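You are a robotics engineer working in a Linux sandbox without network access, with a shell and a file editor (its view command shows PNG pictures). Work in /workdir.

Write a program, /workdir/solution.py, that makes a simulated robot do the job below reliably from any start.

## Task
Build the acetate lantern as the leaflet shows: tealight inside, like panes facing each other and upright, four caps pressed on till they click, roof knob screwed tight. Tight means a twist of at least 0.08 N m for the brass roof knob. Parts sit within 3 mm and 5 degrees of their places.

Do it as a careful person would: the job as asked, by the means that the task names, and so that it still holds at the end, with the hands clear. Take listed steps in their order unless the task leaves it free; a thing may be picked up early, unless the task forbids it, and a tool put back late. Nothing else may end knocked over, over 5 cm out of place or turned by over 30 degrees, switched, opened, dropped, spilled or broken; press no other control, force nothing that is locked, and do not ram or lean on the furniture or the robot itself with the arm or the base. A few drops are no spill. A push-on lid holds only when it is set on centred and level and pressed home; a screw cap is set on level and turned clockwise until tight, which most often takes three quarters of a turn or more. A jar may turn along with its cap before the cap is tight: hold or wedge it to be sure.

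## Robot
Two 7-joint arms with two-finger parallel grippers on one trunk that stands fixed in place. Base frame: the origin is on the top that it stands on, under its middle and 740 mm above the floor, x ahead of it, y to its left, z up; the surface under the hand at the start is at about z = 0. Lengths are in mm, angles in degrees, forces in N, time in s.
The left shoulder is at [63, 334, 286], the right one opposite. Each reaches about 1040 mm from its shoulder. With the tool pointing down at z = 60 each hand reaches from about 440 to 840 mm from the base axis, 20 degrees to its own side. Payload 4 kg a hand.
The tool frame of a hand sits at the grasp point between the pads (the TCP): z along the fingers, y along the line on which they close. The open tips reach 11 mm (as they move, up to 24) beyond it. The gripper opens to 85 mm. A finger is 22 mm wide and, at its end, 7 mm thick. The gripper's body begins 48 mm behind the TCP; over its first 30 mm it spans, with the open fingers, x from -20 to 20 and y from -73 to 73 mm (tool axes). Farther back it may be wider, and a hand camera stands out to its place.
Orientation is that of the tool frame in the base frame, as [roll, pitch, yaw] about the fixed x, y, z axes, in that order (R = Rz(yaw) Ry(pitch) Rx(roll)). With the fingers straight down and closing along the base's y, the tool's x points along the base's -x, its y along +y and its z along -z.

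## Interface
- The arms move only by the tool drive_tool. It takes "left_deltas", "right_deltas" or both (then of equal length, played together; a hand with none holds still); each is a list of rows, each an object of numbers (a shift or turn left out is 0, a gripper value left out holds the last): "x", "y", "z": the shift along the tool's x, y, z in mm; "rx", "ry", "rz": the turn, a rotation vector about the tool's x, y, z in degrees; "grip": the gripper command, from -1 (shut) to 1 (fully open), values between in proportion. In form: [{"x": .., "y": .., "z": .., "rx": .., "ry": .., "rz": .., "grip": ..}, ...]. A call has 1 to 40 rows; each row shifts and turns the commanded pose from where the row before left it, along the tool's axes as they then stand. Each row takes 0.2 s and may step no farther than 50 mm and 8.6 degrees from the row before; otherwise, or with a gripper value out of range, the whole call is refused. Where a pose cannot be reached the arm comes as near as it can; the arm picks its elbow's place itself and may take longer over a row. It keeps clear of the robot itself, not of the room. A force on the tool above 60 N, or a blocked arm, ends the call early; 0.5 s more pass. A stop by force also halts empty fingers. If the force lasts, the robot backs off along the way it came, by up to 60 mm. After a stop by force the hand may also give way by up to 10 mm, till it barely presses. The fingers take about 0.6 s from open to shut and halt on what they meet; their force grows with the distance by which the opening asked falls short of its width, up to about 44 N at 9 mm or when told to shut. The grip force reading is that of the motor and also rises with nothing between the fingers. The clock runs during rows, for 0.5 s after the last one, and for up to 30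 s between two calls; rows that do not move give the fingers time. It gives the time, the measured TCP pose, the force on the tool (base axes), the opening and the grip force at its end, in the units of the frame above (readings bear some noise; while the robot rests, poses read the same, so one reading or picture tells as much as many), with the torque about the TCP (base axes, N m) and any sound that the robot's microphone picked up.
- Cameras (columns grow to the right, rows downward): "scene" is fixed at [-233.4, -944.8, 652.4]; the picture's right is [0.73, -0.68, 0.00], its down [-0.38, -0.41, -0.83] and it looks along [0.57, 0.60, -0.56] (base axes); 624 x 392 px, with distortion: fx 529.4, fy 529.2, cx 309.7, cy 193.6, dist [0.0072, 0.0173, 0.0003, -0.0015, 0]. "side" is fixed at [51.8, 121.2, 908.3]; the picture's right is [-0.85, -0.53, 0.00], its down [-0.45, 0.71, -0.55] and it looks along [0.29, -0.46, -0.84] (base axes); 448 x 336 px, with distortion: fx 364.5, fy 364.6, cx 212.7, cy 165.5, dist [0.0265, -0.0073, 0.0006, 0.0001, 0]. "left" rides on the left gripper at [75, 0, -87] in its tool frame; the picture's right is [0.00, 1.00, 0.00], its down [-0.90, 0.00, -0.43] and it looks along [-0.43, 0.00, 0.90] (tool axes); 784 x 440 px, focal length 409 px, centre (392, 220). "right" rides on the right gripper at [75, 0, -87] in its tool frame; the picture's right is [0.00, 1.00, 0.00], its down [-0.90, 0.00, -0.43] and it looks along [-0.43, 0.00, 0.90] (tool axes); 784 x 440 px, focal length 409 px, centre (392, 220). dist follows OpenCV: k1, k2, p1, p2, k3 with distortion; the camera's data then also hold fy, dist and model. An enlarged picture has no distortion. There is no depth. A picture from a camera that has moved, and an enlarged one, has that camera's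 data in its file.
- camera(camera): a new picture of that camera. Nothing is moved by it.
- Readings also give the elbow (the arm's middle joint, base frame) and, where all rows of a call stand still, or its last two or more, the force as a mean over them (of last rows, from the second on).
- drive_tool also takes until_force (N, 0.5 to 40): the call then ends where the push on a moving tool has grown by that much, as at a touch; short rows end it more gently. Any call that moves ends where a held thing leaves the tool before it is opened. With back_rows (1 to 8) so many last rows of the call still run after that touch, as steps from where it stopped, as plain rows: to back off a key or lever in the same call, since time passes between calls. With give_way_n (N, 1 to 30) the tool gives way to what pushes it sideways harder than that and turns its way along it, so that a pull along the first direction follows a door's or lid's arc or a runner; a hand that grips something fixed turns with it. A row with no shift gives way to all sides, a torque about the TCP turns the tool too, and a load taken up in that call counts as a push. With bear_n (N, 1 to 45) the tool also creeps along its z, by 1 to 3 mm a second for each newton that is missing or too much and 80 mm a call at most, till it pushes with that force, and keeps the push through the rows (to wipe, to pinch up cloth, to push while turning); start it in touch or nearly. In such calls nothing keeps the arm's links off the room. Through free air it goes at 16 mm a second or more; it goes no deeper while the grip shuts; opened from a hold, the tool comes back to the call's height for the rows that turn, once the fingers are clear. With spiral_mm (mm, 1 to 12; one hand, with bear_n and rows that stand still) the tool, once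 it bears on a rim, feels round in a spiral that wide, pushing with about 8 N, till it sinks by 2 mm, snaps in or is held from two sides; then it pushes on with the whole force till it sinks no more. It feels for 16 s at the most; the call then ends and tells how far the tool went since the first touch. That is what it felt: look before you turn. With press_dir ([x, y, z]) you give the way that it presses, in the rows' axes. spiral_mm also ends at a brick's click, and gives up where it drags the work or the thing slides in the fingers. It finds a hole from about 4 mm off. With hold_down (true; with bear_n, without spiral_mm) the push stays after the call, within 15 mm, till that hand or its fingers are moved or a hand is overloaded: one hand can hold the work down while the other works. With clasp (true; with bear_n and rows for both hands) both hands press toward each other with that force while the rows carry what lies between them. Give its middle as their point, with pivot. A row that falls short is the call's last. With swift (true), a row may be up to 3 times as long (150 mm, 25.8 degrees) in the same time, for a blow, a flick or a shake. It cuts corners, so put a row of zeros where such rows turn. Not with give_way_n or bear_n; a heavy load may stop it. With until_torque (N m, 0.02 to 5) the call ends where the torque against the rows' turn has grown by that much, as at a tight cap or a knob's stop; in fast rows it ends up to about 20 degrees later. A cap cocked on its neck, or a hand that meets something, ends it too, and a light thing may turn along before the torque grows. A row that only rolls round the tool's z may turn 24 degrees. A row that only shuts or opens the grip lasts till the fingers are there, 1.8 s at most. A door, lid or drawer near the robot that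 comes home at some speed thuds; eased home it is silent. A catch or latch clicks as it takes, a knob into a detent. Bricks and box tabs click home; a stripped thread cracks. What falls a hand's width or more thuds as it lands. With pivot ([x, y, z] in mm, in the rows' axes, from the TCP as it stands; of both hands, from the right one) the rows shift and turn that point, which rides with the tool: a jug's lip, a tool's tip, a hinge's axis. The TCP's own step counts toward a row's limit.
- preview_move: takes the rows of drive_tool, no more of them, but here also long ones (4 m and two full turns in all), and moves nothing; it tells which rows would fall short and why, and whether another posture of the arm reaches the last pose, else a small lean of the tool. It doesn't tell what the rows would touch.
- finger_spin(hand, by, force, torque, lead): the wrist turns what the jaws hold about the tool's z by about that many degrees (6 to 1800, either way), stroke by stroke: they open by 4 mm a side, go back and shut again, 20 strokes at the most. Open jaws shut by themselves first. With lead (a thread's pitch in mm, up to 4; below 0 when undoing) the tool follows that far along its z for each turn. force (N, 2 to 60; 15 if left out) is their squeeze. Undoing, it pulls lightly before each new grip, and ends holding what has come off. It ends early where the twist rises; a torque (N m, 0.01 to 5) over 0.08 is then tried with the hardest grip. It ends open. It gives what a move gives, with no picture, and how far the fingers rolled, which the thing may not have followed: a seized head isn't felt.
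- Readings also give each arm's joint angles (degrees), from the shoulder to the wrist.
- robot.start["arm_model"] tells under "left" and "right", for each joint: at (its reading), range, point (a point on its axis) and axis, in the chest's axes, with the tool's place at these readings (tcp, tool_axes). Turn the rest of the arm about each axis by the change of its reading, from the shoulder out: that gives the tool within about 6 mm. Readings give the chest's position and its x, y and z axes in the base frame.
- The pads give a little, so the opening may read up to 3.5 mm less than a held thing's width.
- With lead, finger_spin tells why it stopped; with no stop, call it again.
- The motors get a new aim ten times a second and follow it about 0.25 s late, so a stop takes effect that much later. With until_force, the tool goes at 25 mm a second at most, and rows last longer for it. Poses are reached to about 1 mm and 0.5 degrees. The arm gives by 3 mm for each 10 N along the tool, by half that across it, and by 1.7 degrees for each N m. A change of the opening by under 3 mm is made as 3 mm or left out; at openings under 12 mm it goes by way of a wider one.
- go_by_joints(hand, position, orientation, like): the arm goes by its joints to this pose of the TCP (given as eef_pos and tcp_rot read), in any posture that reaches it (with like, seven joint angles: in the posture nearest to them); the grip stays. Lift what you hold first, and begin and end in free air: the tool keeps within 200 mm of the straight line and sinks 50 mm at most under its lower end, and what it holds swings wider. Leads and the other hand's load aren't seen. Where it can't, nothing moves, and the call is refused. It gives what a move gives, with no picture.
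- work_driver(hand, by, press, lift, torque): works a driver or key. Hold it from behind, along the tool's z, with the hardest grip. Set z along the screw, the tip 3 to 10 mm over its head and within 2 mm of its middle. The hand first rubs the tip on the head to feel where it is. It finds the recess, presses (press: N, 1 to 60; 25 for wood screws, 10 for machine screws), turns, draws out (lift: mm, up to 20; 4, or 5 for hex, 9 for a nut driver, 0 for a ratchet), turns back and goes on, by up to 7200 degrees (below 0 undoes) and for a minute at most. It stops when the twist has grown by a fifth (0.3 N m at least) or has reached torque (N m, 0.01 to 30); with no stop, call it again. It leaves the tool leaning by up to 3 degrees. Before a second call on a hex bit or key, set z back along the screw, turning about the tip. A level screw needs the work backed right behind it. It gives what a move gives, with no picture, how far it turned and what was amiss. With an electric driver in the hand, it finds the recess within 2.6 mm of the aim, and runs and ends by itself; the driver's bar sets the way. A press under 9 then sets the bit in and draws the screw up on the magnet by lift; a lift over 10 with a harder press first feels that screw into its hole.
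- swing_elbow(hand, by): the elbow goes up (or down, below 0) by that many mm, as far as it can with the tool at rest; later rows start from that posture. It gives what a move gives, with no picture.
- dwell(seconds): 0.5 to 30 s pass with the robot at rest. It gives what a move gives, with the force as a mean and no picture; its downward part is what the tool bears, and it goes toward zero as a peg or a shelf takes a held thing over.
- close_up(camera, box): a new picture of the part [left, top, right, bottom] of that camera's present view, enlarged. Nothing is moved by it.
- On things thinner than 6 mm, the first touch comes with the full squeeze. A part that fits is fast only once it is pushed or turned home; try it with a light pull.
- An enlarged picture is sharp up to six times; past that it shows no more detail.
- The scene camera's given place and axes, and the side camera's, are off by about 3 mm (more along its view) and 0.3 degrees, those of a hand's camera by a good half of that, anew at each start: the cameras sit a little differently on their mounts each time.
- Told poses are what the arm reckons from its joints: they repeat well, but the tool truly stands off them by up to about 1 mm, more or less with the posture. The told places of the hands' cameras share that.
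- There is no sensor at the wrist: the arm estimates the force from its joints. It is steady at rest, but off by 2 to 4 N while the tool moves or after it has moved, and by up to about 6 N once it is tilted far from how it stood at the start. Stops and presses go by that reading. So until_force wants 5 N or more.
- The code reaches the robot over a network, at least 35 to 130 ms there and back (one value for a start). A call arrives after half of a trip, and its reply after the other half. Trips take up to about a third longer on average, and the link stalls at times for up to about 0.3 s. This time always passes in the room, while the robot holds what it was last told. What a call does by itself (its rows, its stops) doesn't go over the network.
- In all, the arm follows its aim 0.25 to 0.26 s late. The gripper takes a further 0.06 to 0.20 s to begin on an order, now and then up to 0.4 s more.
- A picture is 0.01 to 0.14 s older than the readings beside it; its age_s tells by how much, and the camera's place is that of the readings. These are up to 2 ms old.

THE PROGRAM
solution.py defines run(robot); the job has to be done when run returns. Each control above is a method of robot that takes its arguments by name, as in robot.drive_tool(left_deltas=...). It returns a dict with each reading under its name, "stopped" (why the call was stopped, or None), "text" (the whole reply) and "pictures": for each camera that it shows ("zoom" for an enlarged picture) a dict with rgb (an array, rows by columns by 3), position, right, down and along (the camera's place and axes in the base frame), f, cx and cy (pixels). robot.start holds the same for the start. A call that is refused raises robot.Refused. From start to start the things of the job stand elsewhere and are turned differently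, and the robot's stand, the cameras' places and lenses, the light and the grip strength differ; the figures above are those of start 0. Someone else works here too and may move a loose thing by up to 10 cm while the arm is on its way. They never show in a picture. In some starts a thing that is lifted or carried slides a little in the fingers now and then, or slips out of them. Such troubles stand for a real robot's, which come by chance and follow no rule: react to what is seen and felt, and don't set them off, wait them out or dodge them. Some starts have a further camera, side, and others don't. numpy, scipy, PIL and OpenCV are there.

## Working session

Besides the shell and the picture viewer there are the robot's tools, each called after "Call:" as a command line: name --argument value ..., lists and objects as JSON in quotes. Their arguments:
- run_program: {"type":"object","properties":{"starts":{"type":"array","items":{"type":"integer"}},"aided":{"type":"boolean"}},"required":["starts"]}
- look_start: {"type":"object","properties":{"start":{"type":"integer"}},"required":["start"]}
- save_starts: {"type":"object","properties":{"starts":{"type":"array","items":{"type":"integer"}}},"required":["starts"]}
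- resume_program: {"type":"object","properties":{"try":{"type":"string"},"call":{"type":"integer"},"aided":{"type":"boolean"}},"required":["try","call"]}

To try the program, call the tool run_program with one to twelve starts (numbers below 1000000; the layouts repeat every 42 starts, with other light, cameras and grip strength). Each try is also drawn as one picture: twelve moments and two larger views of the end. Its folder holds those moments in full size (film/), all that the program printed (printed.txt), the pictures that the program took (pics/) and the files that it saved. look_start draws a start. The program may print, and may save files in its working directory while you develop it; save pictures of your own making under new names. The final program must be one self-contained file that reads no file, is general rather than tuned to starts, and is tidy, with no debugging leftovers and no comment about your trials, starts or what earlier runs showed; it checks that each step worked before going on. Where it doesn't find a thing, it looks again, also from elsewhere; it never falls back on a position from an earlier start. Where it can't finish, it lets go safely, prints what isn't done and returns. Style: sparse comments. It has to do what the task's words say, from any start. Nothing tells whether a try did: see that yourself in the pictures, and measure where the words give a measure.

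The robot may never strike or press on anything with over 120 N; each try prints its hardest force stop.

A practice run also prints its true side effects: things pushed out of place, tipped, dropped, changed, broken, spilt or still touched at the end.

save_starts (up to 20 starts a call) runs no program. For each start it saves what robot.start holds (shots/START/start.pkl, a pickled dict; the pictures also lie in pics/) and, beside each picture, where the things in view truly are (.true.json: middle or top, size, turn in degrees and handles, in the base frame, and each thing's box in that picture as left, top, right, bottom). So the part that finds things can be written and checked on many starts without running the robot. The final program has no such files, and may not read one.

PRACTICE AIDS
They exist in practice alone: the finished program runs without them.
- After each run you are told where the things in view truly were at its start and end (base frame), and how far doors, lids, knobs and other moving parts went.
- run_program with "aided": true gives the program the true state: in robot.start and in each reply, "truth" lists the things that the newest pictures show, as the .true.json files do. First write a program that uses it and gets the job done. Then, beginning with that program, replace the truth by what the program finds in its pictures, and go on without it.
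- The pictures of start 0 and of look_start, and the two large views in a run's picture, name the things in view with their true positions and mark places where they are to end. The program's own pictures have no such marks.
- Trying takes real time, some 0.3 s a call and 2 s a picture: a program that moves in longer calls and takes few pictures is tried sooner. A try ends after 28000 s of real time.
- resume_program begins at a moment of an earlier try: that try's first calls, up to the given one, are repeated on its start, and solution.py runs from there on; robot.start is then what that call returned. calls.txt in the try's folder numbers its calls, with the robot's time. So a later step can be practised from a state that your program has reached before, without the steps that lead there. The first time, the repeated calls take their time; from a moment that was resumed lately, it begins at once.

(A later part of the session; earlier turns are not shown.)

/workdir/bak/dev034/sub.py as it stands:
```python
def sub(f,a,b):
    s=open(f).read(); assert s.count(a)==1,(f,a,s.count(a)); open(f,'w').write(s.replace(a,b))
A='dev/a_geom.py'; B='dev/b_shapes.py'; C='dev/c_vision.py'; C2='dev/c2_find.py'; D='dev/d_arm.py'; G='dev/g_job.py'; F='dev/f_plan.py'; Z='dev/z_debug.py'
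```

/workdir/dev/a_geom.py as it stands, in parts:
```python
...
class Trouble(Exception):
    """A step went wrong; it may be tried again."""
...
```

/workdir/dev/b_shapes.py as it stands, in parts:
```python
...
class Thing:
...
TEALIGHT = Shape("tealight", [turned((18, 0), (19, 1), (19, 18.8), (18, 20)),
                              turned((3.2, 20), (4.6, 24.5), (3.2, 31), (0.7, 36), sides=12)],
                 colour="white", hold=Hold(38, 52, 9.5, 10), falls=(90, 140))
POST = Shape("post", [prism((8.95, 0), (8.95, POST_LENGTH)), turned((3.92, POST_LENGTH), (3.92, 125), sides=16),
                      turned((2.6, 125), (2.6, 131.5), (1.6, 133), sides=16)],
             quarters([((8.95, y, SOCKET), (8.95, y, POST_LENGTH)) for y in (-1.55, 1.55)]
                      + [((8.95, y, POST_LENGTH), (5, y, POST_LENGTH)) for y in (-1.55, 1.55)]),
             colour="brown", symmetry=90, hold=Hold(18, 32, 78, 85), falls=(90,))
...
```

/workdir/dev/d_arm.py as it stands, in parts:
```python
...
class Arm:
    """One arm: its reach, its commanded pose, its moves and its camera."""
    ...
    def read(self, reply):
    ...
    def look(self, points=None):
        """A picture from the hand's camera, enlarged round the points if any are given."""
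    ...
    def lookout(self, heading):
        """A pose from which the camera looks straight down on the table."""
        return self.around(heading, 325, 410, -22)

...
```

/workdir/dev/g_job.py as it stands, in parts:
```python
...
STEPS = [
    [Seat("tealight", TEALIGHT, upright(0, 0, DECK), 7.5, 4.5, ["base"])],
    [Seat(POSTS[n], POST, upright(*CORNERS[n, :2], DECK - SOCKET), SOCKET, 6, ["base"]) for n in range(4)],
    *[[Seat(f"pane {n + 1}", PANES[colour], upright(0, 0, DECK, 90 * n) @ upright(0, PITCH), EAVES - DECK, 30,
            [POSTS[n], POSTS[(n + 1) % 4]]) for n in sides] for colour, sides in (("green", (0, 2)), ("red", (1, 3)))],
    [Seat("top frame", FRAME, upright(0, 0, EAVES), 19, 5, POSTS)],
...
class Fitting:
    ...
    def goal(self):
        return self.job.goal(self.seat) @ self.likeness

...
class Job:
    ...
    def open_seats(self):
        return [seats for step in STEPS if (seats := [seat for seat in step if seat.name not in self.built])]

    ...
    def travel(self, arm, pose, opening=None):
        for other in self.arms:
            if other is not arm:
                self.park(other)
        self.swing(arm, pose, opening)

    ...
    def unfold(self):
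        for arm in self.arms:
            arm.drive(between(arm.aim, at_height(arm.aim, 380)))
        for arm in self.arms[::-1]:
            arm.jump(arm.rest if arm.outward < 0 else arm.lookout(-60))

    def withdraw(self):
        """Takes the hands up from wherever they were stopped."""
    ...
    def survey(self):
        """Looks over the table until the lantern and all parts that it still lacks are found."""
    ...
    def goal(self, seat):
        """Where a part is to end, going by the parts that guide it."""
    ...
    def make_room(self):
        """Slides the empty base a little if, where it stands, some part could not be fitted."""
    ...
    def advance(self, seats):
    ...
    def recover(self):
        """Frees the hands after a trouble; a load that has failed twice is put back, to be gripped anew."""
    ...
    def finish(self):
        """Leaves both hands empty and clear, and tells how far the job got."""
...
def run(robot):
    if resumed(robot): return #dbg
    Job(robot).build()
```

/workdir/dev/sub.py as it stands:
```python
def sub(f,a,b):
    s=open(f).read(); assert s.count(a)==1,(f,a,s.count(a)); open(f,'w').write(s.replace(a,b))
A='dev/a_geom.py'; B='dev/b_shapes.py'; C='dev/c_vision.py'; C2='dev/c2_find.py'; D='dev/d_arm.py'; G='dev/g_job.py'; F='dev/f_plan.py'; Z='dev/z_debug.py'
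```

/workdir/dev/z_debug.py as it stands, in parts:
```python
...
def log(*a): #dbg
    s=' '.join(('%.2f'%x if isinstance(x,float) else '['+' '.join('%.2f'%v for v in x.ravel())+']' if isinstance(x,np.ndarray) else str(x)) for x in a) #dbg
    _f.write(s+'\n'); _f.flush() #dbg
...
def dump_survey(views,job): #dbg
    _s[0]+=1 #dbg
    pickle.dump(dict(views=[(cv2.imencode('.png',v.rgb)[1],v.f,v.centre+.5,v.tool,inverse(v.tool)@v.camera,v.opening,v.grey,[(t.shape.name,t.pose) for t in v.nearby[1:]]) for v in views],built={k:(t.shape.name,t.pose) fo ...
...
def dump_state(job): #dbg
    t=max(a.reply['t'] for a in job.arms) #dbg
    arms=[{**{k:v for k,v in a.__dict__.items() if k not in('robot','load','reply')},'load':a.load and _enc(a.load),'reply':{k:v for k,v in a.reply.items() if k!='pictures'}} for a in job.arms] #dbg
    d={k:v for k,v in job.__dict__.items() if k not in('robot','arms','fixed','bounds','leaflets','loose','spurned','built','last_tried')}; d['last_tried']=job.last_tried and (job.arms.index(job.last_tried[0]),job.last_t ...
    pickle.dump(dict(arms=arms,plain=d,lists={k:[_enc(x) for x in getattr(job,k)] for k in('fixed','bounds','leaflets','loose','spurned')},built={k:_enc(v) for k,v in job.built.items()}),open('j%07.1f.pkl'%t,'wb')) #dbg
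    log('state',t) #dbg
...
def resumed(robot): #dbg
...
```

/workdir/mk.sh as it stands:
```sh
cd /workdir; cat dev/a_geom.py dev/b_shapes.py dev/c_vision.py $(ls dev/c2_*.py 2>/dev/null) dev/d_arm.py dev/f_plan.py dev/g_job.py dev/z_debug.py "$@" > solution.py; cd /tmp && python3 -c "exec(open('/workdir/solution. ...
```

View /workdir/runs/036_start201/film.png

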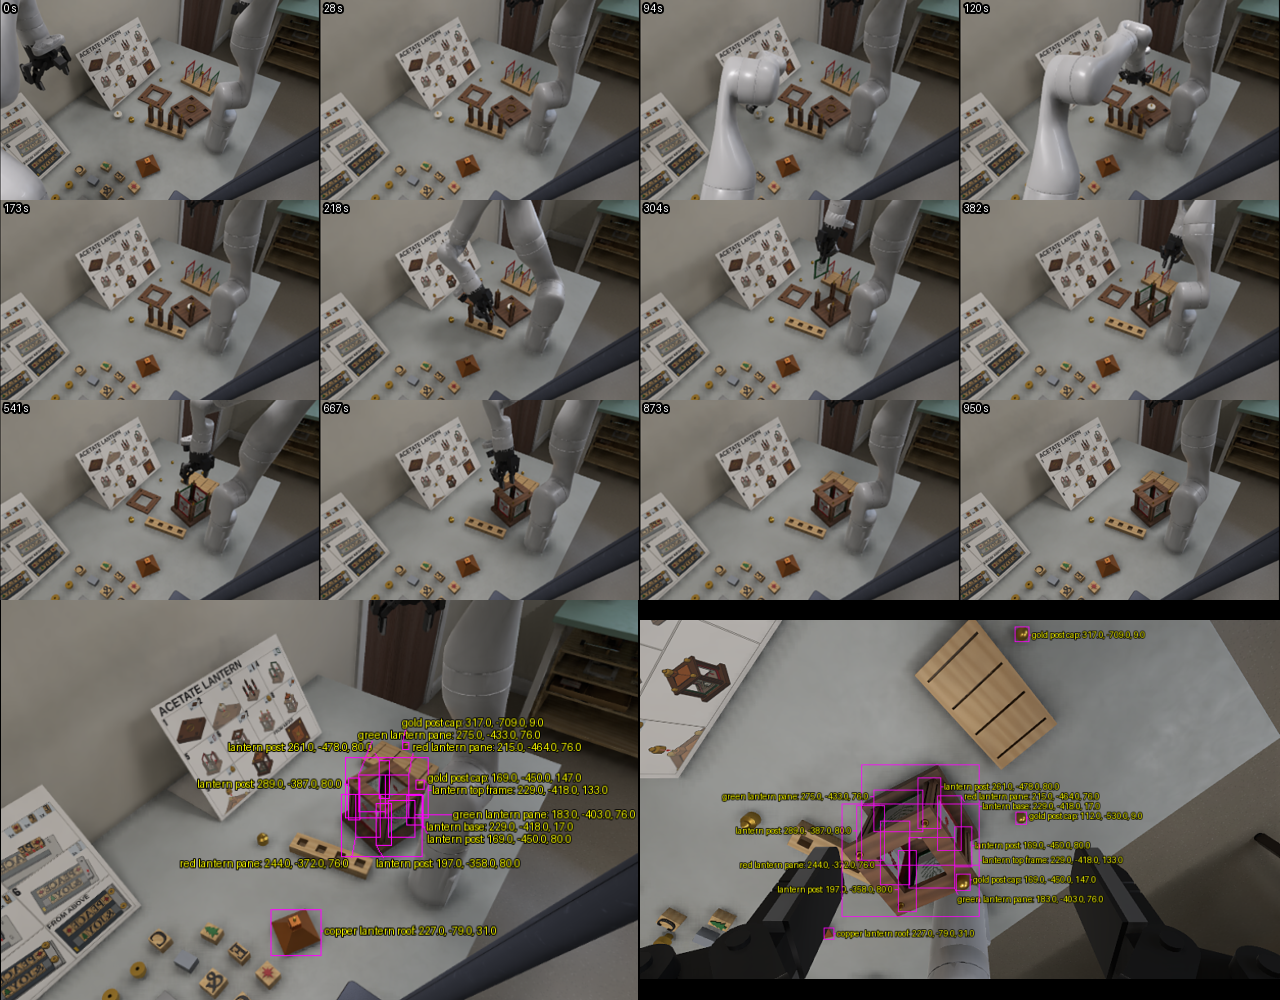

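```bash
cd /workdir; python3 - <<'E'
import glob,re,collections,numpy as np
N={'cap':4,'knob':1,'tealight':1,'roof':1,'top frame':1,'base':1}
acc=collections.defaultdict(list); rej=collections.defaultdict(list)
for f in sorted(glob.glob('runs/03[3-6]*/log.txt')):
    L=collections.defaultdict(list)
    for l in open(f):
        if l.startswith('STOCK'): break
        m=re.match(r'   cand (.*?) \[(.*?)\] \[(.*?)\] (\S+) (\w+)',l)
        if m and m[5]=='False' and m[1] in N: L[m[1]].append(float(m[4]))
    for k,v in L.items():
        acc[k].append(min(v[:N[k]])); rej[k].append(max(v[N[k]:]+[0]))
for k in N: print(k,'true',np.sort(acc[k])[:8],'false',np.sort(rej[k])[::-1][:8])
E
cat >> dev/z_debug.py <<'E'
_drive=Arm.drive; _inject=dict(at=None,when=None) #dbg
def _dropping(self,poses,opening=None,**options): #dbg
    if self.load and _inject['at'] is None and _inject['when']: #dbg
        d=_inject['when'](self); _inject['at']=self.reply['t']+d if d is not None else np.inf #dbg
    if not self.load: _inject['at']=None #dbg
    if self.load and _inject['at'] is not None and self.reply['t']+0.2*len(poses)>_inject['at']: #dbg
        k=int(np.clip((_inject['at']-self.reply['t'])/0.2,0,len(poses)-1)); part=self.load #dbg
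        rows=self.rows(poses[:min(k+2,40)]); rows[min(k,len(rows)-1)]['grip']=float((self.width+9)/42.5-1) #dbg
        self.read(self.robot.drive_tool(**{self.name+'_deltas':rows},**options)); self.aim=self.pose #dbg
        log('INJECT',part.shape.name,part.place,'t',self.reply['t']); self.load=None; _inject['at']=None #dbg
        self.read(self.robot.dwell(seconds=1)); self.opening=0 #dbg
        raise Trouble(f"the {part.shape.name} slipped out of the {self.name} hand") #dbg
    return _drive(self,poses,opening,**options) #dbg
Arm.drive=_dropping #dbg
def scripted(robot): #dbg
    if not os.path.exists('/workdir/script.txt'): return False #dbg
    exec(open('/workdir/script.txt').read(),dict(globals(),robot=robot,rng=np.random.default_rng(int(abs(robot.start['left_eef_pos'][0]*robot.start['right_eef_pos'][2]*100))))) #dbg
    return True #dbg
E
python3 - <<'E'
exec(open('dev/sub.py').read())
sub(G,"    if resumed(robot): return #dbg","    if resumed(robot) or scripted(robot): return #dbg")
E
cat > script.txt <<'E'
job=Job(robot); job.unfold(); job.survey(); job.make_room()
job.built['tealight']=Thing(TEALIGHT,job.goal(STEPS[0][0]))
while job.open_seats()[0][0].shape is POST:
    try: job.advance(job.open_seats()[0])
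    except Trouble as e: log('TROUBLE',e); job.recover(); job.survey()
_inject['when']=lambda arm: rng.uniform(0.5,13)
for step in (STEPS[2],STEPS[2],STEPS[3],STEPS[3]):
    try: job.advance([s for s in step if s.name not in job.built])
    except Trouble as e: log('TROUBLE',e); job.withdraw()
    v=robot.camera(camera='scene')
    log('TRUTH',[(t['name'][:3],t['centre'],t['tilt']) for t in v.get('truth',[]) if 'pane' in t['name']])
views=[]
for arm in job.arms:
    for h in (-60,-20,20,60):
        job.travel(arm,arm.lookout(h),85); views.append(arm.look())
dump_survey(views,job); dump_state(job)
job.finish()
E
sh mk.sh
```

```text
cap true [0.82 0.85 0.86 0.87 0.9  0.9  0.9  0.91] false [0.78 0.78 0.78 0.76 0.76 0.76 0.75 0.74]
knob true [0.79 0.81 0.82 0.82 0.83 0.83 0.83 0.84] false [0.75 0.74 0.74 0.73 0.72 0.72 0.72 0.71]
tealight true [0.74 0.76 0.79 0.8  0.8  0.8  0.8  0.81] false [0.65 0.63 0.62 0.61 0.61 0.61 0.6  0.6 ]
roof true [0.73 0.82 0.84 0.86 0.89 0.89 0.9  0.9 ] false [0.42 0.37 0.34 0.32 0.32 0.32 0.32 0.31]
top frame true [0.82 0.92 0.94 0.95 0.95 0.95 0.96 0.97] false [0.75 0.73 0.72 0.7  0.7  0.7  0.69 0.67]
base true [0.91 0.95 0.96 0.96 0.96 0.97 0.97 0.97] false [0.62 0.6  0.57 0.55 0.55 0.55 0.54 0.54]
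```

```bash
cd /workdir; ls; wc -l dev/*.py solution.py; cat mk.sh; cat script.txt
```

```text
bak
callat.sh
dev
mk.sh
mont.py
pics
plot_layouts.py
resume.txt
runs
script.txt
shots
show.py
solution.py
start0
stat.sh
truth_tab.py
   105 dev/a_geom.py
   231 dev/b_shapes.py
    28 dev/base0.py
    33 dev/base1.py
   208 dev/c2_find.py
   152 dev/c_vision.py
   213 dev/d_arm.py
    21 dev/dbg.py
    39 dev/dims.py
   231 dev/f_plan.py
   674 dev/g_job.py
     8 dev/ld.py
    10 dev/sim.py
     3 dev/sub.py
    26 dev/t0.py
    14 dev/t1.py
    17 dev/t10.py
    24 dev/t11.py
    35 dev/t12.py
    22 dev/t13.py
    18 dev/t14.py
    30 dev/t15.py
     4 dev/t16.py
    11 dev/t17.py
     8 dev/t2.py
    15 dev/t3.py
     8 dev/t4.py
    17 dev/t5.py
     9 dev/t6.py
    11 dev/t7.py
    30 dev/t8.py
    15 dev/t9.py
    16 dev/x_test.py
    18 dev/y_stub.py
    63 dev/z_debug.py
  1877 solution.py
  4244 total
cd /workdir; cat dev/a_geom.py dev/b_shapes.py dev/c_vision.py $(ls dev/c2_*.py 2>/dev/null) dev/d_arm.py dev/f_plan.py dev/g_job.py dev/z_debug.py "$@" > solution.py; cd /tmp && python3 -c "exec(open('/workdir/solution.py').read())"
job=Job(robot); job.unfold(); job.survey(); job.make_room()
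job.built['tealight']=Thing(TEALIGHT,job.goal(STEPS[0][0]))
while job.open_seats()[0][0].shape is POST:
    try: job.advance(job.open_seats()[0])
    except Trouble as e: log('TROUBLE',e); job.recover(); job.survey()
_inject['when']=lambda arm: rng.uniform(0.5,13)
for step in (STEPS[2],STEPS[2],STEPS[3],STEPS[3]):
    try: job.advance([s for s in step if s.name not in job.built])
    except Trouble as e: log('TROUBLE',e); job.withdraw()
    v=robot.camera(camera='scene')
    log('TRUTH',[(t['name'][:3],t['centre'],t['tilt']) for t in v.get('truth',[]) if 'pane' in t['name']])
views=[]
for arm in job.arms:
    for h in (-60,-20,20,60):
        job.travel(arm,arm.lookout(h),85); views.append(arm.look())
dump_survey(views,job); dump_state(job)
job.finish()
```

```bash
cd /workdir; cat dev/g_job.py
```

```text
# ---------------------------------------------------------------- the job

# depth: how far a part goes down from where it would touch its guides' rims; play: how high it may read when home
Seat = collections.namedtuple("Seat", "name shape pose depth play guides")
POST_SPREAD = 0.2       # posts go this far outward in their sockets, which leaves the panes more room
RETRIES = [(0, 0), (0, 0), (0.8, 0), (-0.8, 0), (0, 0.7), (0, -0.7), (1.5, 0), (-1.5, 0), (0.8, 0.8), (-0.8, -0.8),
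           (0.8, -0.8), (-0.8, 0.8)]
SIDESTEPS = (0, 40, -40, 85, -85, 130, -130)
PATIENCE = 12
TABLE, SAG = -0.5, 1.2      # where the arms reckon the table to be, and how far a part sinks as it is gripped
KNOB_TORQUE, KNOB_PITCH = 0.12, 1.0
POSTS = [f"post {n + 1}" for n in range(4)]
STEPS = [
    [Seat("tealight", TEALIGHT, upright(0, 0, DECK), 7.5, 4.5, ["base"])],
    [Seat(POSTS[n], POST, upright(*CORNERS[n, :2], DECK - SOCKET), SOCKET, 6, ["base"]) for n in range(4)],
    *[[Seat(f"pane {n + 1}", PANES[colour], upright(0, 0, DECK, 90 * n) @ upright(0, PITCH), EAVES - DECK, 30,
            [POSTS[n], POSTS[(n + 1) % 4]]) for n in sides] for colour, sides in (("green", (0, 2)), ("red", (1, 3)))],
    [Seat("top frame", FRAME, upright(0, 0, EAVES), 19, 5, POSTS)],
    [Seat(f"cap {n + 1}", CAP, upright(*CORNERS[n, :2], EAVES + 11), 7.6, 4.6, [POSTS[n]]) for n in range(4)],
    [Seat("roof", ROOF, upright(0, 0, EAVES + 3), 7, 4, ["top frame"])],
    [Seat("knob", KNOB, upright(0, 0, EAVES + 53), 11, 13, ["roof"])],
]


def crown(thing, depth=21):
    """The corners of a thing's upper part."""
    corners = thing.shape.corners
    return carry(thing.pose, corners[corners[:, 2] > thing.shape.height - depth])


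def around(points, margin):
    return np.vstack([points + margin * np.array(way) for way in ((1, 0, 0), (-1, 0, 0), (0, 1, 0), (0, -1, 0))])


class Fitting:
    """Brings an arm's load into its seat and makes it fast."""

    def __init__(self, job, arm, seat, target):
        self.job, self.arm, self.seat, self.part = job, arm, seat, arm.load
        self.guides = [job.built[name] for name in seat.guides]
        self.likeness = inverse(job.goal(seat)) @ target
        # a picture tells a small part's height poorly
        self.doubt_z = min(0.7, norm(np.ptp(self.part.shape.corners, axis=0)) / 140)

    @property
    def goal(self):
        return self.job.goal(self.seat) @ self.likeness

    @property
    def height(self):
        return self.part.place[2] - self.goal[2, 3]

    def off(self): return ps(inverse(self.goal) @ self.part.pose) #dbg

    def tool(self, height, aside=(0, 0)):
        return self.goal @ upright(*aside, height) @ inverse(self.arm.held)

    def lower(self, height, aside=(0, 0), force=6, step=1.3):
        """Goes down to a height; tells whether the part touched on the way."""
        touched = self.height > height - 4 and self.arm.feel(self.tool(height, aside), force, step)
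        log("lower", height, touched, self.off(), self.arm.force) #dbg
        return touched

    def approach(self):
        job, arm, depth = self.job, self.arm, self.seat.depth
        job.travel(arm, job.vantage(arm, at_height(self.goal, job.top()) @ inverse(arm.held), self.guides, arm.width))
        job.find_guides(arm, self.guides)
        above = at_height(self.tool(0), arm.aim[2, 3])
        arm.follow(between(arm.aim, above) + between(above, self.tool(min(self.height, depth + 35))))
        if self.lower(depth + 9, step=3):
            self.back_off()

    def sight(self):
        """Measures the part in the fingers and its guides in one picture."""
        job, rim = self.job, carry(self.goal, UP * self.seat.depth)[None]
        view = self.arm.look(np.vstack([around(self.part.corners, 4), around(rim, 32)]))
        job.find_load(self.arm, view, self.doubt_z)
        before = self.guides[0].pose.copy() #dbg
        doubt = 0.1 if self.part.shape is FRAME else 0.8
        share = fit(self.guides, [view], (doubt, doubt, 0, 0, 0, doubt / 8), None, job.things())
        debug("near", view, self.guides, job.things(), share, ps(inverse(before) @ self.guides[0].pose)) #dbg
        log("sight", self.off()) #dbg

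    def descend(self, aside):
        """Goes down until the part touches."""
        depth = self.seat.depth
        if self.lower(depth + 3, aside, step=3):
            return
        self.arm.settle(0.45)
        if self.lower(depth - 5, aside):
            return
        if self.part.shape is FRAME:
            # lower down the pins have shoulders, which leave less room than their tips
            self.arm.settle(0.6)
            if self.lower(7, aside):
                return
        if self.height < 9 or not self.lower(4, force=9, step=5):
            outward = carry(inverse(self.goal), self.job.built["base"].place)[:2] * -POST_SPREAD / PITCH
            self.lower(-6, outward * (self.part.shape is POST))

    def is_home(self):
        """Tells whether the part went in; the frame may have tipped in the fingers instead."""
        if self.height > self.seat.play:
            return False
        if self.part.shape is FRAME:
            self.arm.ease()
            self.sight()
            return self.part.corners[:, 2].max() - self.goal[2, 3] - FRAME.height < 6.5
        return True

    def back_off(self):
        """Lifts the part off what it touched; a touch on the rim tells how low it hangs in the fingers."""
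        arm, depth = self.arm, self.seat.depth
        if self.height > depth - 3:
            arm.held, self.doubt_z = arm.held @ upright(0, 0, depth - self.height), 0.06
            self.part.pose = arm.pose @ arm.held
        arm.move(raised(arm.aim, 7 + (max(0, depth - self.height) if depth < 20 else 0)), step=4)

    def screw(self):
        """Turns the knob until the twist rises, and once more to see that it turns no farther."""
        arm = self.arm
        for _ in range(7):
            reply = arm.read(arm.robot.finger_spin(hand=arm.name, by=1800, force=20, torque=KNOB_TORQUE, lead=KNOB_PITCH))
            arm.aim = arm.pose
            log("spin", ps(arm.pose), reply["stopped"], reply["fingers rolled"], reply["strokes"], "t", reply["t"]) #dbg
            if "rose to the torque" in (reply["stopped"] or "") and reply["fingers rolled"] < 30:
                return True
        return False

    def run(self):
        job, arm, part = self.job, self.arm, self.part
        job.last_tried = arm, self.seat
        job.shunned.append((arm.name, self.tool(0)))
        self.approach()
        arm.clicked = False
        for aside in RETRIES:
            self.sight()
            self.descend(aside)
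            if self.is_home():
                break
            self.back_off()
        else:
            raise Trouble(f"the {part.shape.name} does not go in")
        if part.shape is CAP and not arm.clicked:
            arm.feel(raised(arm.aim, -22), 20, 2)
            log("press", arm.clicked, self.off(), arm.force) #dbg
        tight = part.shape is KNOB and self.screw()
        arm.ease()
        job.let_go(arm)
        job.shunned.pop()
        if tight or part.shape is CAP and arm.clicked:
            job.built[self.seat.name] = Thing(part.shape, job.goal(self.seat))
        elif part.shape is KNOB or not job.confirm(arm, self.seat):
            raise Trouble(f"the {part.shape.name} is not fast in its place")


class Job:
    def __init__(self, robot):
        self.robot = robot
        self.arms = [Arm(robot, name) for name in ("left", "right")]
        self.fixed = [Thing(ARM_BASE, upright(*arm.shoulder[:2])) for arm in self.arms] + [Thing(POLE, np.eye(4))]
        self.bounds = [Thing(UPPER_ARM, upright(*arm.shoulder[:2])) for arm in self.arms] + [Thing(WALLS, np.eye(4))]
        self.leaflets, self.clutter = [], None
        self.loose, self.built = [], {}
        self.spurned, self.shunned = [], []     # finds that were not borne out, and tool poses that failed
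        self.last_tried = None

    def things(self, *but):
        return [thing for thing in self.loose + list(self.built.values()) if thing not in but]

    def barriers(self):
        return self.fixed + self.bounds + self.leaflets

    def top(self):
        return headroom(self.things())

    def planner(self, bold=False):
        return Planner(self.arms, self.barriers() + self.things(), self.clutter, self.shunned, bold)

    def open_seats(self):
        return [seats for step in STEPS if (seats := [seat for seat in step if seat.name not in self.built])]

    # ------------------------------------------------------------ moving about

    def comfort(self, arm, poses):
        """Above 0 if the arm reaches these poses with the hand clear of the robot and the room."""
        hands = [Thing(hand(round(arm.width)), pose) for pose in poses]
        return min(*map(arm.slack, poses), *(clearance(body, self.barriers()) - 5 for body in hands))

    def travel(self, arm, pose, opening=None):
        for other in self.arms:
            if other is not arm:
                self.park(other)
        self.swing(arm, pose, opening)

    def aloft(self, arm, tool):
        """The pose, raised until the hand and its load pass over everything that stands about."""
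        points = carry(tool, hand(2).corners)
        if arm.load:
            points = np.vstack([points, carry(tool @ arm.held, arm.load.shape.corners)])
        return raised(tool, max(0.0, self.top() - points[:, 2].min()))

    def swing(self, arm, pose, opening=None):
        """Goes up, round the shoulder and down to pose."""
        start, end = self.aloft(arm, arm.aim), self.aloft(arm, pose)
        way = arm.arc(start, end)
        if self.comfort(arm, way) < min(0, self.comfort(arm, [start, end])) - 2:
            first, second = self.aloft(arm, arm.eased(start)), self.aloft(arm, arm.eased(end))
            way = max(way, arm.arc(start, first) + arm.arc(first, second) + arm.arc(second, end),
                      key=lambda poses: self.comfort(arm, poses))
            log("detour", len(way), self.comfort(arm, way)) #dbg
        rise = (between(arm.aim, start) + [start]) * bool(start[2, 3] > arm.aim[2, 3] + 1)
        fall = ([end] + between(end, pose)) * bool(end[2, 3] > pose[2, 3] + 1)
        arm.follow(rise + way + fall, None if arm.load else opening)
        arm.straighten()

    def park(self, arm):
        if not arm.parked:
            self.swing(arm, arm.rest, 85)

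    def unfold(self):
        for arm in self.arms:
            arm.drive(between(arm.aim, at_height(arm.aim, 380)))
        for arm in self.arms[::-1]:
            arm.jump(arm.rest if arm.outward < 0 else arm.lookout(-60))

    def withdraw(self):
        """Takes the hands up from wherever they were stopped."""
        for arm in self.arms:
            arm.read(self.robot.dwell(seconds=0.5))
            arm.aim = arm.pose
            if not arm.parked:
                if not arm.load:
                    arm.grip(min(85, max(arm.width + 8, arm.opening)))
                below = arm.aim[2, 3] - arm.load.corners[:, 2].min() if arm.load else 25
                height = max(arm.aim[2, 3] + 20, self.top() + below + 10)
                if arm.drive(between(arm.aim, at_height(arm.aim, height), 15)):
                    arm.drive(arm.arc(arm.aim, at_height(arm.eased(arm.aim), height + 40)))

    # ------------------------------------------------------------ looking over the table

    def survey(self):
        """Looks over the table until the lantern and all parts that it still lacks are found."""
        views = []
        for headings in ((-60, -20, 20, 60), (40, 0, -40, -85)):
            for arm in self.arms:
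                fresh = []
                for heading in headings:
                    self.travel(arm, arm.lookout(heading), 85)
                    fresh.append(arm.look())
                if arm.grey is None:
                    arm.grey = grey_of(fresh)
                for view in fresh:
                    view.grey = arm.grey
                views += fresh
            dump_survey(views, self) #dbg
            if self.take_stock(Chart(views), len(views) > 8):
                break
        if "base" not in self.built:
            raise Trouble("the lantern's base is not to be seen")

    def take_stock(self, chart, thorough):
        """Finds the lantern and the loose parts; tells whether all are there."""
        wanted = collections.Counter(seat.shape for seats in self.open_seats() for seat in seats)
        wanted.subtract(arm.load.shape for arm in self.arms if arm.load)
        chart.cover(self.fixed)
        self.find_base(chart)
        racks = chart.search(collections.Counter([PANE_RACK]), [PANE_RACK])
        racks += chart.search(collections.Counter([POST_RACK]), [POST_RACK])
        self.loose = racks + [part for rack in racks for part in chart.racked(wanted, rack, self.spurned)]
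        self.loose += chart.search(wanted, [FRAME, ROOF, POST], self.spurned)
        self.loose += chart.search(wanted, [TEALIGHT, CAP, KNOB], self.spurned)
        self.clutter = chart.clutter()
        for shape in list(+wanted) * thorough:
            self.loose += chart.strays(wanted, shape, self.spurned)
        chart.cover([])
        self.leaflets = chart.leaflets()
        log("STOCK missing", [(s.name, n) for s, n in wanted.items() if n > 0], [(t.shape.name, ps(t.pose).round()) for t in self.loose if t.fallen]) #dbg
        return "base" in self.built and not +wanted

    def find_base(self, chart):
        if not self.built:
            for base in chart.search(collections.Counter([BASE]), [BASE]):
                self.built["base"] = base
            return
        lantern = list(self.built.values())
        known = [thing.pose for thing in lantern]
        best = None
        for move in [np.eye(4)] + self.base_moves(chart):
            for thing, pose in zip(lantern, known):
                thing.pose = move @ pose
            share = fit(lantern, chart.views, (6, 6, 0, 0, 0, 4), {0: 8, 1: 8, 5: 5}, chart.known)
            log("   lantern", ps(lantern[0].pose), share) #dbg
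            if best is None or share > best[0] + 0.03:
                best = share, [thing.pose for thing in lantern]
        for thing, pose in zip(lantern, best[1]):
            thing.pose = pose
        chart.cover(lantern)

    def base_moves(self, chart):
        """Moves that would bring the lantern to where its base or top frame shows."""
        part = self.built.get("top frame", self.built["base"])
        was = levelled(part.pose)
        return [pose @ inverse(was) for thing in chart.candidates(part.shape, upright(0, 0, was[2, 3]), 3)
                for pose in likenesses(part.shape, thing.pose)
                if apart(pose, was) < 160 and abs(wrap(yaw_of(pose) - yaw_of(was))) < 70]

    # ------------------------------------------------------------ looking closely

    def look_twice(self, arm, points):
        """Pictures from beside the hand's place, where a pane does not show edge on, and from the place itself."""
< truncated lines 314-377 >
...= 0.3
        else:
            guesses += [(upright(0, 0, -drop), np.maximum(doubt, (0, 0, 1.5, 0, 0, 0)))
                        for drop in np.arange(3, min(25, shape.height - shape.hold.tips), 3)]
        if shape is FRAME:
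            guesses += [(rigid(turn=(rx, ry, 0)), np.maximum(doubt, (0, 0, 1, 1.5, 1.5, 0)))
                        for rx in (-6, -3, 0, 3, 6) for ry in (-3, 0, 3)]
        trials = []
        for change, doubt in guesses:
            load.pose = seen @ grip @ change @ inverse(grip)
            share = fit([load], [view], doubt, {0: 2 * doubt[0], 1: 1, 2: 2 * bool(doubt[2] > 1)}, self.things(),
                        load.pose @ grip, nearby=1)
            moved = abs(seen[2, 3] - load.place[2]) > 4 or shape is FRAME
            trials.append((share - bool(trials) * (0.06 if moved else 1), load.pose))
            if trials[0][0] > 0.9:
                break
        share, load.pose = max(trials, key=lambda trial: trial[0])
        debug("load", view, [load], self.things(), share, ps(inverse(seen) @ load.pose), np.array([t[0] for t in trials]), "t", arm.reply["t"]) #dbg
        arm.held = inverse(view.tool) @ load.pose
        view.nearby[1].pose = load.pose

    def inspect(self, arm, seat):
        """Looks from two sides for a part in the seat."""
        part = Thing(seat.shape, self.goal(seat))
        views = self.look_twice(arm, around(np.vstack([part.corners, *(crown(self.built[name]) for name in seat.guides)]), 8))
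        self.find_lantern(views, [part])
        trials = []
        for height in (0, 5, 10):
            part.pose = raised(self.goal(seat), height)
            share = fit([part], views, (1.5, 1.5, 1.5, 0.05, 0.05, 2 * bool(part.shape.symmetry)), {0: 2, 1: 2, 2: 2}, self.things())
            trials.append((share - 0.05 * bool(height), part.pose))
        share, part.pose = max(trials, key=lambda trial: trial[0])
        off = (inverse(self.goal(seat)) @ part.pose)[:3, 3]
        colour = agreement(part, views, self.things())
        debug("check", views, [part], self.things(), share, colour, off, np.array([t[0] for t in trials])) #dbg
        if share > 0.6 and share + colour > 1.2 and norm(off) < 4.2:
            return Thing(seat.shape, at_height(part.pose, self.goal(seat)[2, 3]))
        return None

    def press(self, arm, seat):
        """Presses a cap that stands on its pin with the shut fingers; tells whether it clicked."""
        top = carry(self.goal(seat), UP * CAP.height)
        thumbs = [tool_pose(top, yaw_of(arm.aim), lean) @ rigid((0, 0, -finger_tip(0))) for lean in LEANS]
        thumb = max(thumbs, key=lambda tool: min(3, self.comfort(arm, [tool, raised(tool, 40)])))
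        arm.clicked = False
        self.travel(arm, raised(thumb, 12), 0)
        for force in (18, 25, 33):
            if not arm.clicked:
                arm.correct(raised(thumb, 12))
                arm.feel(raised(thumb, -20), force, 2)
                log("thumb", force, arm.clicked, ps(inverse(thumb) @ arm.pose), arm.force) #dbg
                arm.move(raised(thumb, 12))
        arm.move(raised(thumb, 70), 85)
        return arm.clicked

    def confirm(self, arm, seat):
        """Counts a part as built if it is seen in the seat; a cap is pressed home first."""
        part = self.inspect(arm, seat)
        if part and part.shape is CAP and not self.press(arm, seat):
            part = self.inspect(arm, seat)
        if part:
            self.built[seat.name] = part
        return bool(part)

    def vantage(self, arm, hover, things, opening):
        """A pose near hover from which the camera sees these things past the fingers, their load and the rest."""
        sights, others = [crown(thing) for thing in things], self.fixed + self.things(arm.load, *things)
        best = None
        for tip, ahead, aside, up in itertools.product((0, 25, 50), (0, 35, 70, 120), SIDESTEPS, (0, 45)):
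            effort = norm(np.array([ahead, aside, up])) / 250 + tip / 60
            if best and best[0] > 1.5 - effort:
                continue
            tool = shifted(hover, carry(upright(0, 0, 0, yaw_of(hover)), (ahead, aside, up))) @ rigid(turn=(0, tip, 0))
            tool = self.aloft(arm, tool)
            view = View(BLANK, tool, arm.mount, opening, load=arm.load and Thing(arm.load.shape, tool @ arm.held))
            seen = [min(0.75, (view.clear(points, view.nearby, 3) & view.clear(points, others, -1)).mean())
                    for points in sights]
            merit = min(seen) + np.mean(seen) - effort
            if (best is None or merit > best[0]) and self.comfort(arm, [tool]) >= 0:
                best = merit, tool
        return best[1] if best else hover

    def goal(self, seat):
        """Where a part is to end, going by the parts that guide it."""
        nominal = levelled(self.built["base"].pose) @ seat.pose
        if seat.guides == ["base"]:
            return nominal
        places = np.array([carry(self.built[name].pose, (0, 0, self.built[name].shape.height - 15))
                           for name in seat.guides])
        if len(places) == 1:
            yaw = wrap(yaw_of(self.built[seat.guides[0]].pose) - yaw_of(nominal), 90)
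        else:
            spokes = carry(inverse(nominal), places) - carry(inverse(nominal), places.mean(0))
            yaw = np.mean(wrap(np.degrees(np.arctan2(spokes[:, 1], spokes[:, 0])), 45))
        return upright(*places.mean(0)[:2], nominal[2, 3], yaw_of(nominal) + yaw)

    # ------------------------------------------------------------ handling parts

    def seize(self, plan):
        """Grips a part; tells False, without touching it, if it lies otherwise than planned."""
        arm, part, hold, (_, stand, way) = plan.arm, plan.part, plan.hold, plan.source
        if not part.fallen:
            part.pose = stand
        expected, tool = part.pose, stand @ plan.grasp
        self.shunned.append((arm.name, tool))
        above = way * max(60, self.top() + 20 - tool[2, 3])
        self.travel(arm, self.vantage(arm, shifted(tool, above), [part], hold.opening), hold.opening)
        points = around(part.corners, 14 + 10 * part.fallen)
        twice = part.fallen or part.shape in PANES.values()
        self.find_part(part, self.look_twice(arm, points) if twice else [arm.look(points)])
        if part.pose[:3, 2] @ expected[:3, 2] < 0.97:
            self.shunned.pop()
            return False
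        stand = at_height(footing(part) @ inverse(footing(Thing(part.shape, expected))) @ stand, stand[2, 3])
        tool = stand @ plan.grasp
        arm.move(shifted(tool, above))
        poised = shifted(tool, way * (part.corners[:, 2].max() - stand[2, 3] - hold.tips + 12))
        blocked = arm.feel(poised, 9)
        if not blocked:
            arm.correct(poised)
        if blocked or arm.feel(tool, 9):
            log("blocked", blocked, ps(inverse(tool) @ arm.pose), arm.force, arm.reply["stopped"]) #dbg
            raise Trouble(f"the fingers met something on their way down to the {part.shape.name}")
        arm.held = inverse(arm.pose) @ (part.pose if part.fallen else raised(stand, -SAG))
        arm.held[1, 3] = plan.grasp[1, 3]
        width = arm.grip(0)
        log("grip", width, "err", ps(inverse(tool) @ arm.pose), arm.force, "t", arm.reply["t"]) #dbg
        if not least_width(part.shape) < width < hold.width + 2:
            raise Trouble(f"the fingers missed the {part.shape.name}")
        self.shunned.pop()
        arm.load, arm.origin, arm.setbacks = part, (arm.aim, way), 0
        return True

    def lift(self, arm, way):
        self.loose.remove(arm.load)
        arm.move(shifted(arm.aim, way * 22), step=8)
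        if way is not UP:
            arm.move(shifted(arm.aim, way * max(0, self.top() - arm.load.place[2])))

    def make_room(self):
        """Slides the empty base a little if, where it stands, some part could not be fitted."""
        base, planner = self.built["base"], self.planner()
        place = planner.better_place(base, [step for step in STEPS if step[0].shape is not KNOB])
        plan = place is not None and planner.carries([base], [place]).get((0, 0))
        if plan:
            log("== slide base", ps(base.pose), ps(place), plan.arm.name, round(lean_of(plan.grasp))) #dbg
            move = place @ inverse(base.pose)
            self.seize(plan)
            blocked = plan.arm.feel(move @ plan.arm.aim, 12)
            self.let_go(plan.arm)
            base.pose = levelled(base.pose, TABLE)
            if blocked:
                raise Trouble("the base does not slide")
            self.survey()

    def let_go(self, arm):
        part, arm.load = arm.load, None
        arm.grip(max(part.shape.hold.opening, arm.width + 12))
        arm.move(raised(arm.aim, max(70, headroom(self.things() + [part]) + 20 - arm.aim[2, 3])))
        return part

    def set_down(self, arm, pose):
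        """Stands the load on the table."""
        self.travel(arm, raised(pose, self.top()) @ inverse(arm.held))
        self.find_load(arm, arm.look(around(arm.load.corners, 25)), 0.7)
        if not arm.feel(raised(pose, 10) @ inverse(arm.held), 6):
            arm.feel(raised(pose, -5) @ inverse(arm.held), 6, 1.3)
        arm.ease()
        part = self.let_go(arm)
        part.pose = at_height(footing(part), 0)
        self.loose.append(part)

    def put_back(self, arm):
        """Returns the load to where it was taken."""
        tool, way = arm.origin
        self.travel(arm, shifted(tool, way * self.top()))
        if not arm.feel(shifted(tool, way * 25), 6):
            arm.correct(shifted(tool, way * 25))
            arm.feel(raised(tool, -3), 6, 1.3)
        arm.ease()
        self.loose.append(self.let_go(arm))

    # ------------------------------------------------------------ the whole job

    def choose(self, seats):
        """The next part to take for these seats, and how."""
        shape, goals = seats[0].shape, [self.goal(seat) for seat in seats]
        parts = [thing for thing in self.loose if thing.shape is shape]
        if not parts:
            raise Trouble(f"no {shape.name} is to be seen")
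        fallen = [part for part in parts if part.fallen]
        for planner in (self.planner(), self.planner(bold=True)):
            if fallen:
                plan = planner.righting(fallen[0], planner.stages(shape, goals))
            else:
                plan = planner.pairing(parts, goals) or planner.staging(parts, goals)
            if plan:
                return plan
        raise Trouble(f"the {shape.name} is out of reach")

    def deliver(self, arm, seats):
        """Brings the load to the first seat that it can reach, or else to a spot where it can be gripped better."""
        part, planner, grasp = arm.load, self.planner(bold=True), inverse(arm.held)
        goals = [self.goal(seat) for seat in seats]
        for seat, goal in zip(seats, goals):
            if part.shape is not KNOB or tilt_of(grasp) < 5:
                if target := planner.stance(arm, part, likenesses(part.shape, goal), grasp):
                    return Fitting(self, arm, seat, target.pose).run()
        spots = planner.stages(part.shape, goals)
        target, tilt = planner.release(arm, part, arm.held, arm.width + 12, spots)
        if target is None:
            raise Trouble(f"there is no place for the {part.shape.name}")
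        log("stage", ps(target.pose), tilt) #dbg
        return self.set_down(arm, target.pose)

    def advance(self, seats):
        dump_state(self) #dbg
        arm = next((arm for arm in self.arms if arm.load), None)
        if arm is None:
            plan = self.choose(seats)
            arm = plan.arm
            log("==", seats[plan.goal or 0].name if plan.goal is not None else seats[0].shape.name, arm.name, round(lean_of(plan.grasp)), round(plan.cost, 1), plan.source.way, "t", arm.reply["t"]) #dbg
            if plan.goal is not None:
                seats = [seats[plan.goal]]
            if plan.part.shape is FRAME:
                self.look_over(arm, seats[0])
            if not self.seize(plan):
                return
            self.lift(arm, plan.source.way)
        self.deliver(arm, seats)

    def look_over(self, arm, seat):
        """Brings the empty hand to where it sees the seat, and measures the seat's guides."""
        guides = [self.built[name] for name in seat.guides]
        offset = self.goal(seat)[:2, 3] - arm.shoulder[:2]
        hover = tool_pose((*self.goal(seat)[:2, 3], self.top() + 45), np.degrees(np.arctan2(offset[1], offset[0])))
        self.travel(arm, self.vantage(arm, hover, guides, 85), 85)
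        self.find_guides(arm, guides)

    def look_back(self):
        """A part that was lost on the way into its seat may have dropped in."""
        (arm, seat), self.last_tried = self.last_tried or (None, None), None
        if seat and seat.name not in self.built and seat.shape is not KNOB and not arm.load:
            self.look_over(arm, seat)
            self.confirm(arm, seat)

    def recover(self):
        """Frees the hands after a trouble; a load that has failed twice is put back, to be gripped anew."""
        self.withdraw()
        for arm in self.arms:
            arm.setbacks += 1
            if arm.load and arm.setbacks > 1:
                self.put_back(arm)
        self.look_back()

    def work(self):
        self.survey()
        if len(self.built) == 1 and not any(arm.load for arm in self.arms):
            self.make_room()
        for _ in range(60):
            if self.open_seats():
                self.advance(self.open_seats()[0])

    def finish(self):
        """Leaves both hands empty and clear, and tells how far the job got."""
        steps = [self.withdraw] * bool(self.open_seats())
        steps += [functools.partial(self.put_back, arm) for arm in self.arms if arm.load]
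        for step in steps + [functools.partial(self.park, arm) for arm in self.arms]:
            with contextlib.suppress(Trouble, self.robot.Refused):
                step()
        undone = [seat.name for seats in self.open_seats() for seat in seats]
        log("END", undone) #dbg
        print(f"Not done: {', '.join(undone)}." if undone else "The lantern is built.")

    def build(self):
        collisions = 0
        for attempt in range(PATIENCE):
            try:
                if attempt:
                    self.recover()
                else:
                    self.unfold()
                self.work()
                break
            except (Trouble, self.robot.Refused) as trouble:
                log("TROUBLE", trouble) #dbg
                dump_state(self) #dbg
                print(f"Trouble: {trouble}.")
                collisions += isinstance(trouble, Collision)
                if collisions > 1:
                    break
                if "to be seen" in str(trouble) or "is out of reach" in str(trouble) or attempt > 3: break #dbg
        self.finish()


def run(robot):
    if resumed(robot) or scripted(robot): return #dbg
    Job(robot).build()
```

```bash
cd /workdir; sed -n 310,382p dev/g_job.py
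```

```text
    # ------------------------------------------------------------ looking closely

    def look_twice(self, arm, points):
        """Pictures from beside the hand's place, where a pane does not show edge on, and from the place itself."""
        place = arm.aim
        arm.move(max((shifted(place, side * place[:3, 1]) for side in (80, -80, 50, -50)),
                     key=lambda pose: min(2, self.comfort(arm, [pose]))))
        beside = arm.look(points)
        arm.move(place)
        return [beside, arm.look(points)]

    def find_part(self, part, views):
        """Measures a loose part, which may lean in its rack or lie otherwise than was thought."""
        shape, others = part.shape, self.things(part)

        def trial(pose, turn, tilt=0.0):
            part.pose = pose
            share = fit([part], views, (4, 4, 0.5, tilt, 0, max(turn, 3 * bool(shape.symmetry))),
                        {0: 7, 1: 7, 5: turn} if turn else {0: 7, 1: 7}, others, raised(footing(part), 7))
            colour = agreement(part, views, others)
            return share + 0.3 * colour - 0.05 * part.fallen, share, colour, part.pose

        before, stand = part.pose, footing(part)
        if shape in PANES.values():
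            trials = [trial(before @ rigid((0, 0, 7), (tilt, 0, 0)) @ upright(0, 0, -7), 0, 0.7) for tilt in (-2, -1, 0, 1, 2)]
        else:
            trials = [trial(before, 12 * part.fallen)]
        if shape.falls and (part.fallen or trials[0][1] < 0.85):
            turns = range(0, 360, 24) if shape is not POST else [0] * part.fallen
            trials += [trial(stand @ upright(0, 0, 0, yaw) @ shape.lying(tilt), 12) for tilt in shape.falls for yaw in turns]
            trials += [trial(stand, 0)]
        _, share, colour, part.pose = max(trials, key=lambda entry: entry[0])
        debug("take", views, [part], others, share, colour, ps(inverse(before) @ part.pose), np.sort([t[0] for t in trials])[::-1][:5]) #dbg
        if share < 0.65 or colour < 0.2:
            self.spurned.append(Thing(shape, before))
            raise Trouble(f"the {shape.name} is not where it was")

    def find_lantern(self, views, others=()):
        group = list(self.built.values())
        before = group[0].pose.copy() #dbg
        lift = TABLE - group[0].place[2]
        for thing in group:
            thing.pose = raised(thing.pose, lift)
        share = fit(group, views, (4, 4, 0.3, 0, 0, 2), {0: 5, 1: 5}, [*self.things(), *others])
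        debug("lantern", views, group, [*self.things(), *others], share, ps(inverse(before) @ group[0].pose)) #dbg
        if share < 0.5:
            raise Trouble("the lantern is not where it was")

    def find_guides(self, arm, guides):
        """Measures the lantern, and in it each of the parts that will guide the next."""
        view = arm.look(around(np.vstack([crown(guide) for guide in guides]), 25))
        self.find_lantern([view])
        for guide in guides:
            if guide.shape is not BASE:
                before = guide.pose.copy() #dbg
                share = fit([guide], [view], (0.6, 0.6, 0, 0.2, 0.2, 1), None, self.things(), raised(guide.pose, guide.shape.height - 15))
                debug("guide", view, [guide], self.things(), share, ps(inverse(before) @ guide.pose)) #dbg
        if len(guides) == 4: log("pins", carry(inverse(self.goal(STEPS[4][0])), [carry(g.pose, UP * 125) for g in guides])[:, :2] - CORNERS[:, :2]) #dbg

    def find_load(self, arm, view, doubt_z):
        """Measures how the load sits in the fingers; it may have slid down, and the frame may have tipped."""
        load, shape, seen = arm.load, arm.load.shape, view.tool @ arm.held
        side = np.sign(inverse(arm.held)[1, 3])
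        grip = rigid((0, side * shape.hold.offset, min(shape.hold.tips + 10, shape.height / 2 + shape.hold.tips)))
        doubt = np.array([1, 0.3, doubt_z, 0.1, 0.3, 0.2 * bool(shape.symmetry)])
        guesses = [(np.eye(4), doubt)]
        if shape in PANES.values():
            doubt[0] = 0.3
        else:
            guesses += [(upright(0, 0, -drop), np.maximum(doubt, (0, 0, 1.5, 0, 0, 0)))
                        for drop in np.arange(3, min(25, shape.height - shape.hold.tips), 3)]
        if shape is FRAME:
            guesses += [(rigid(turn=(rx, ry, 0)), np.maximum(doubt, (0, 0, 1, 1.5, 1.5, 0)))
```

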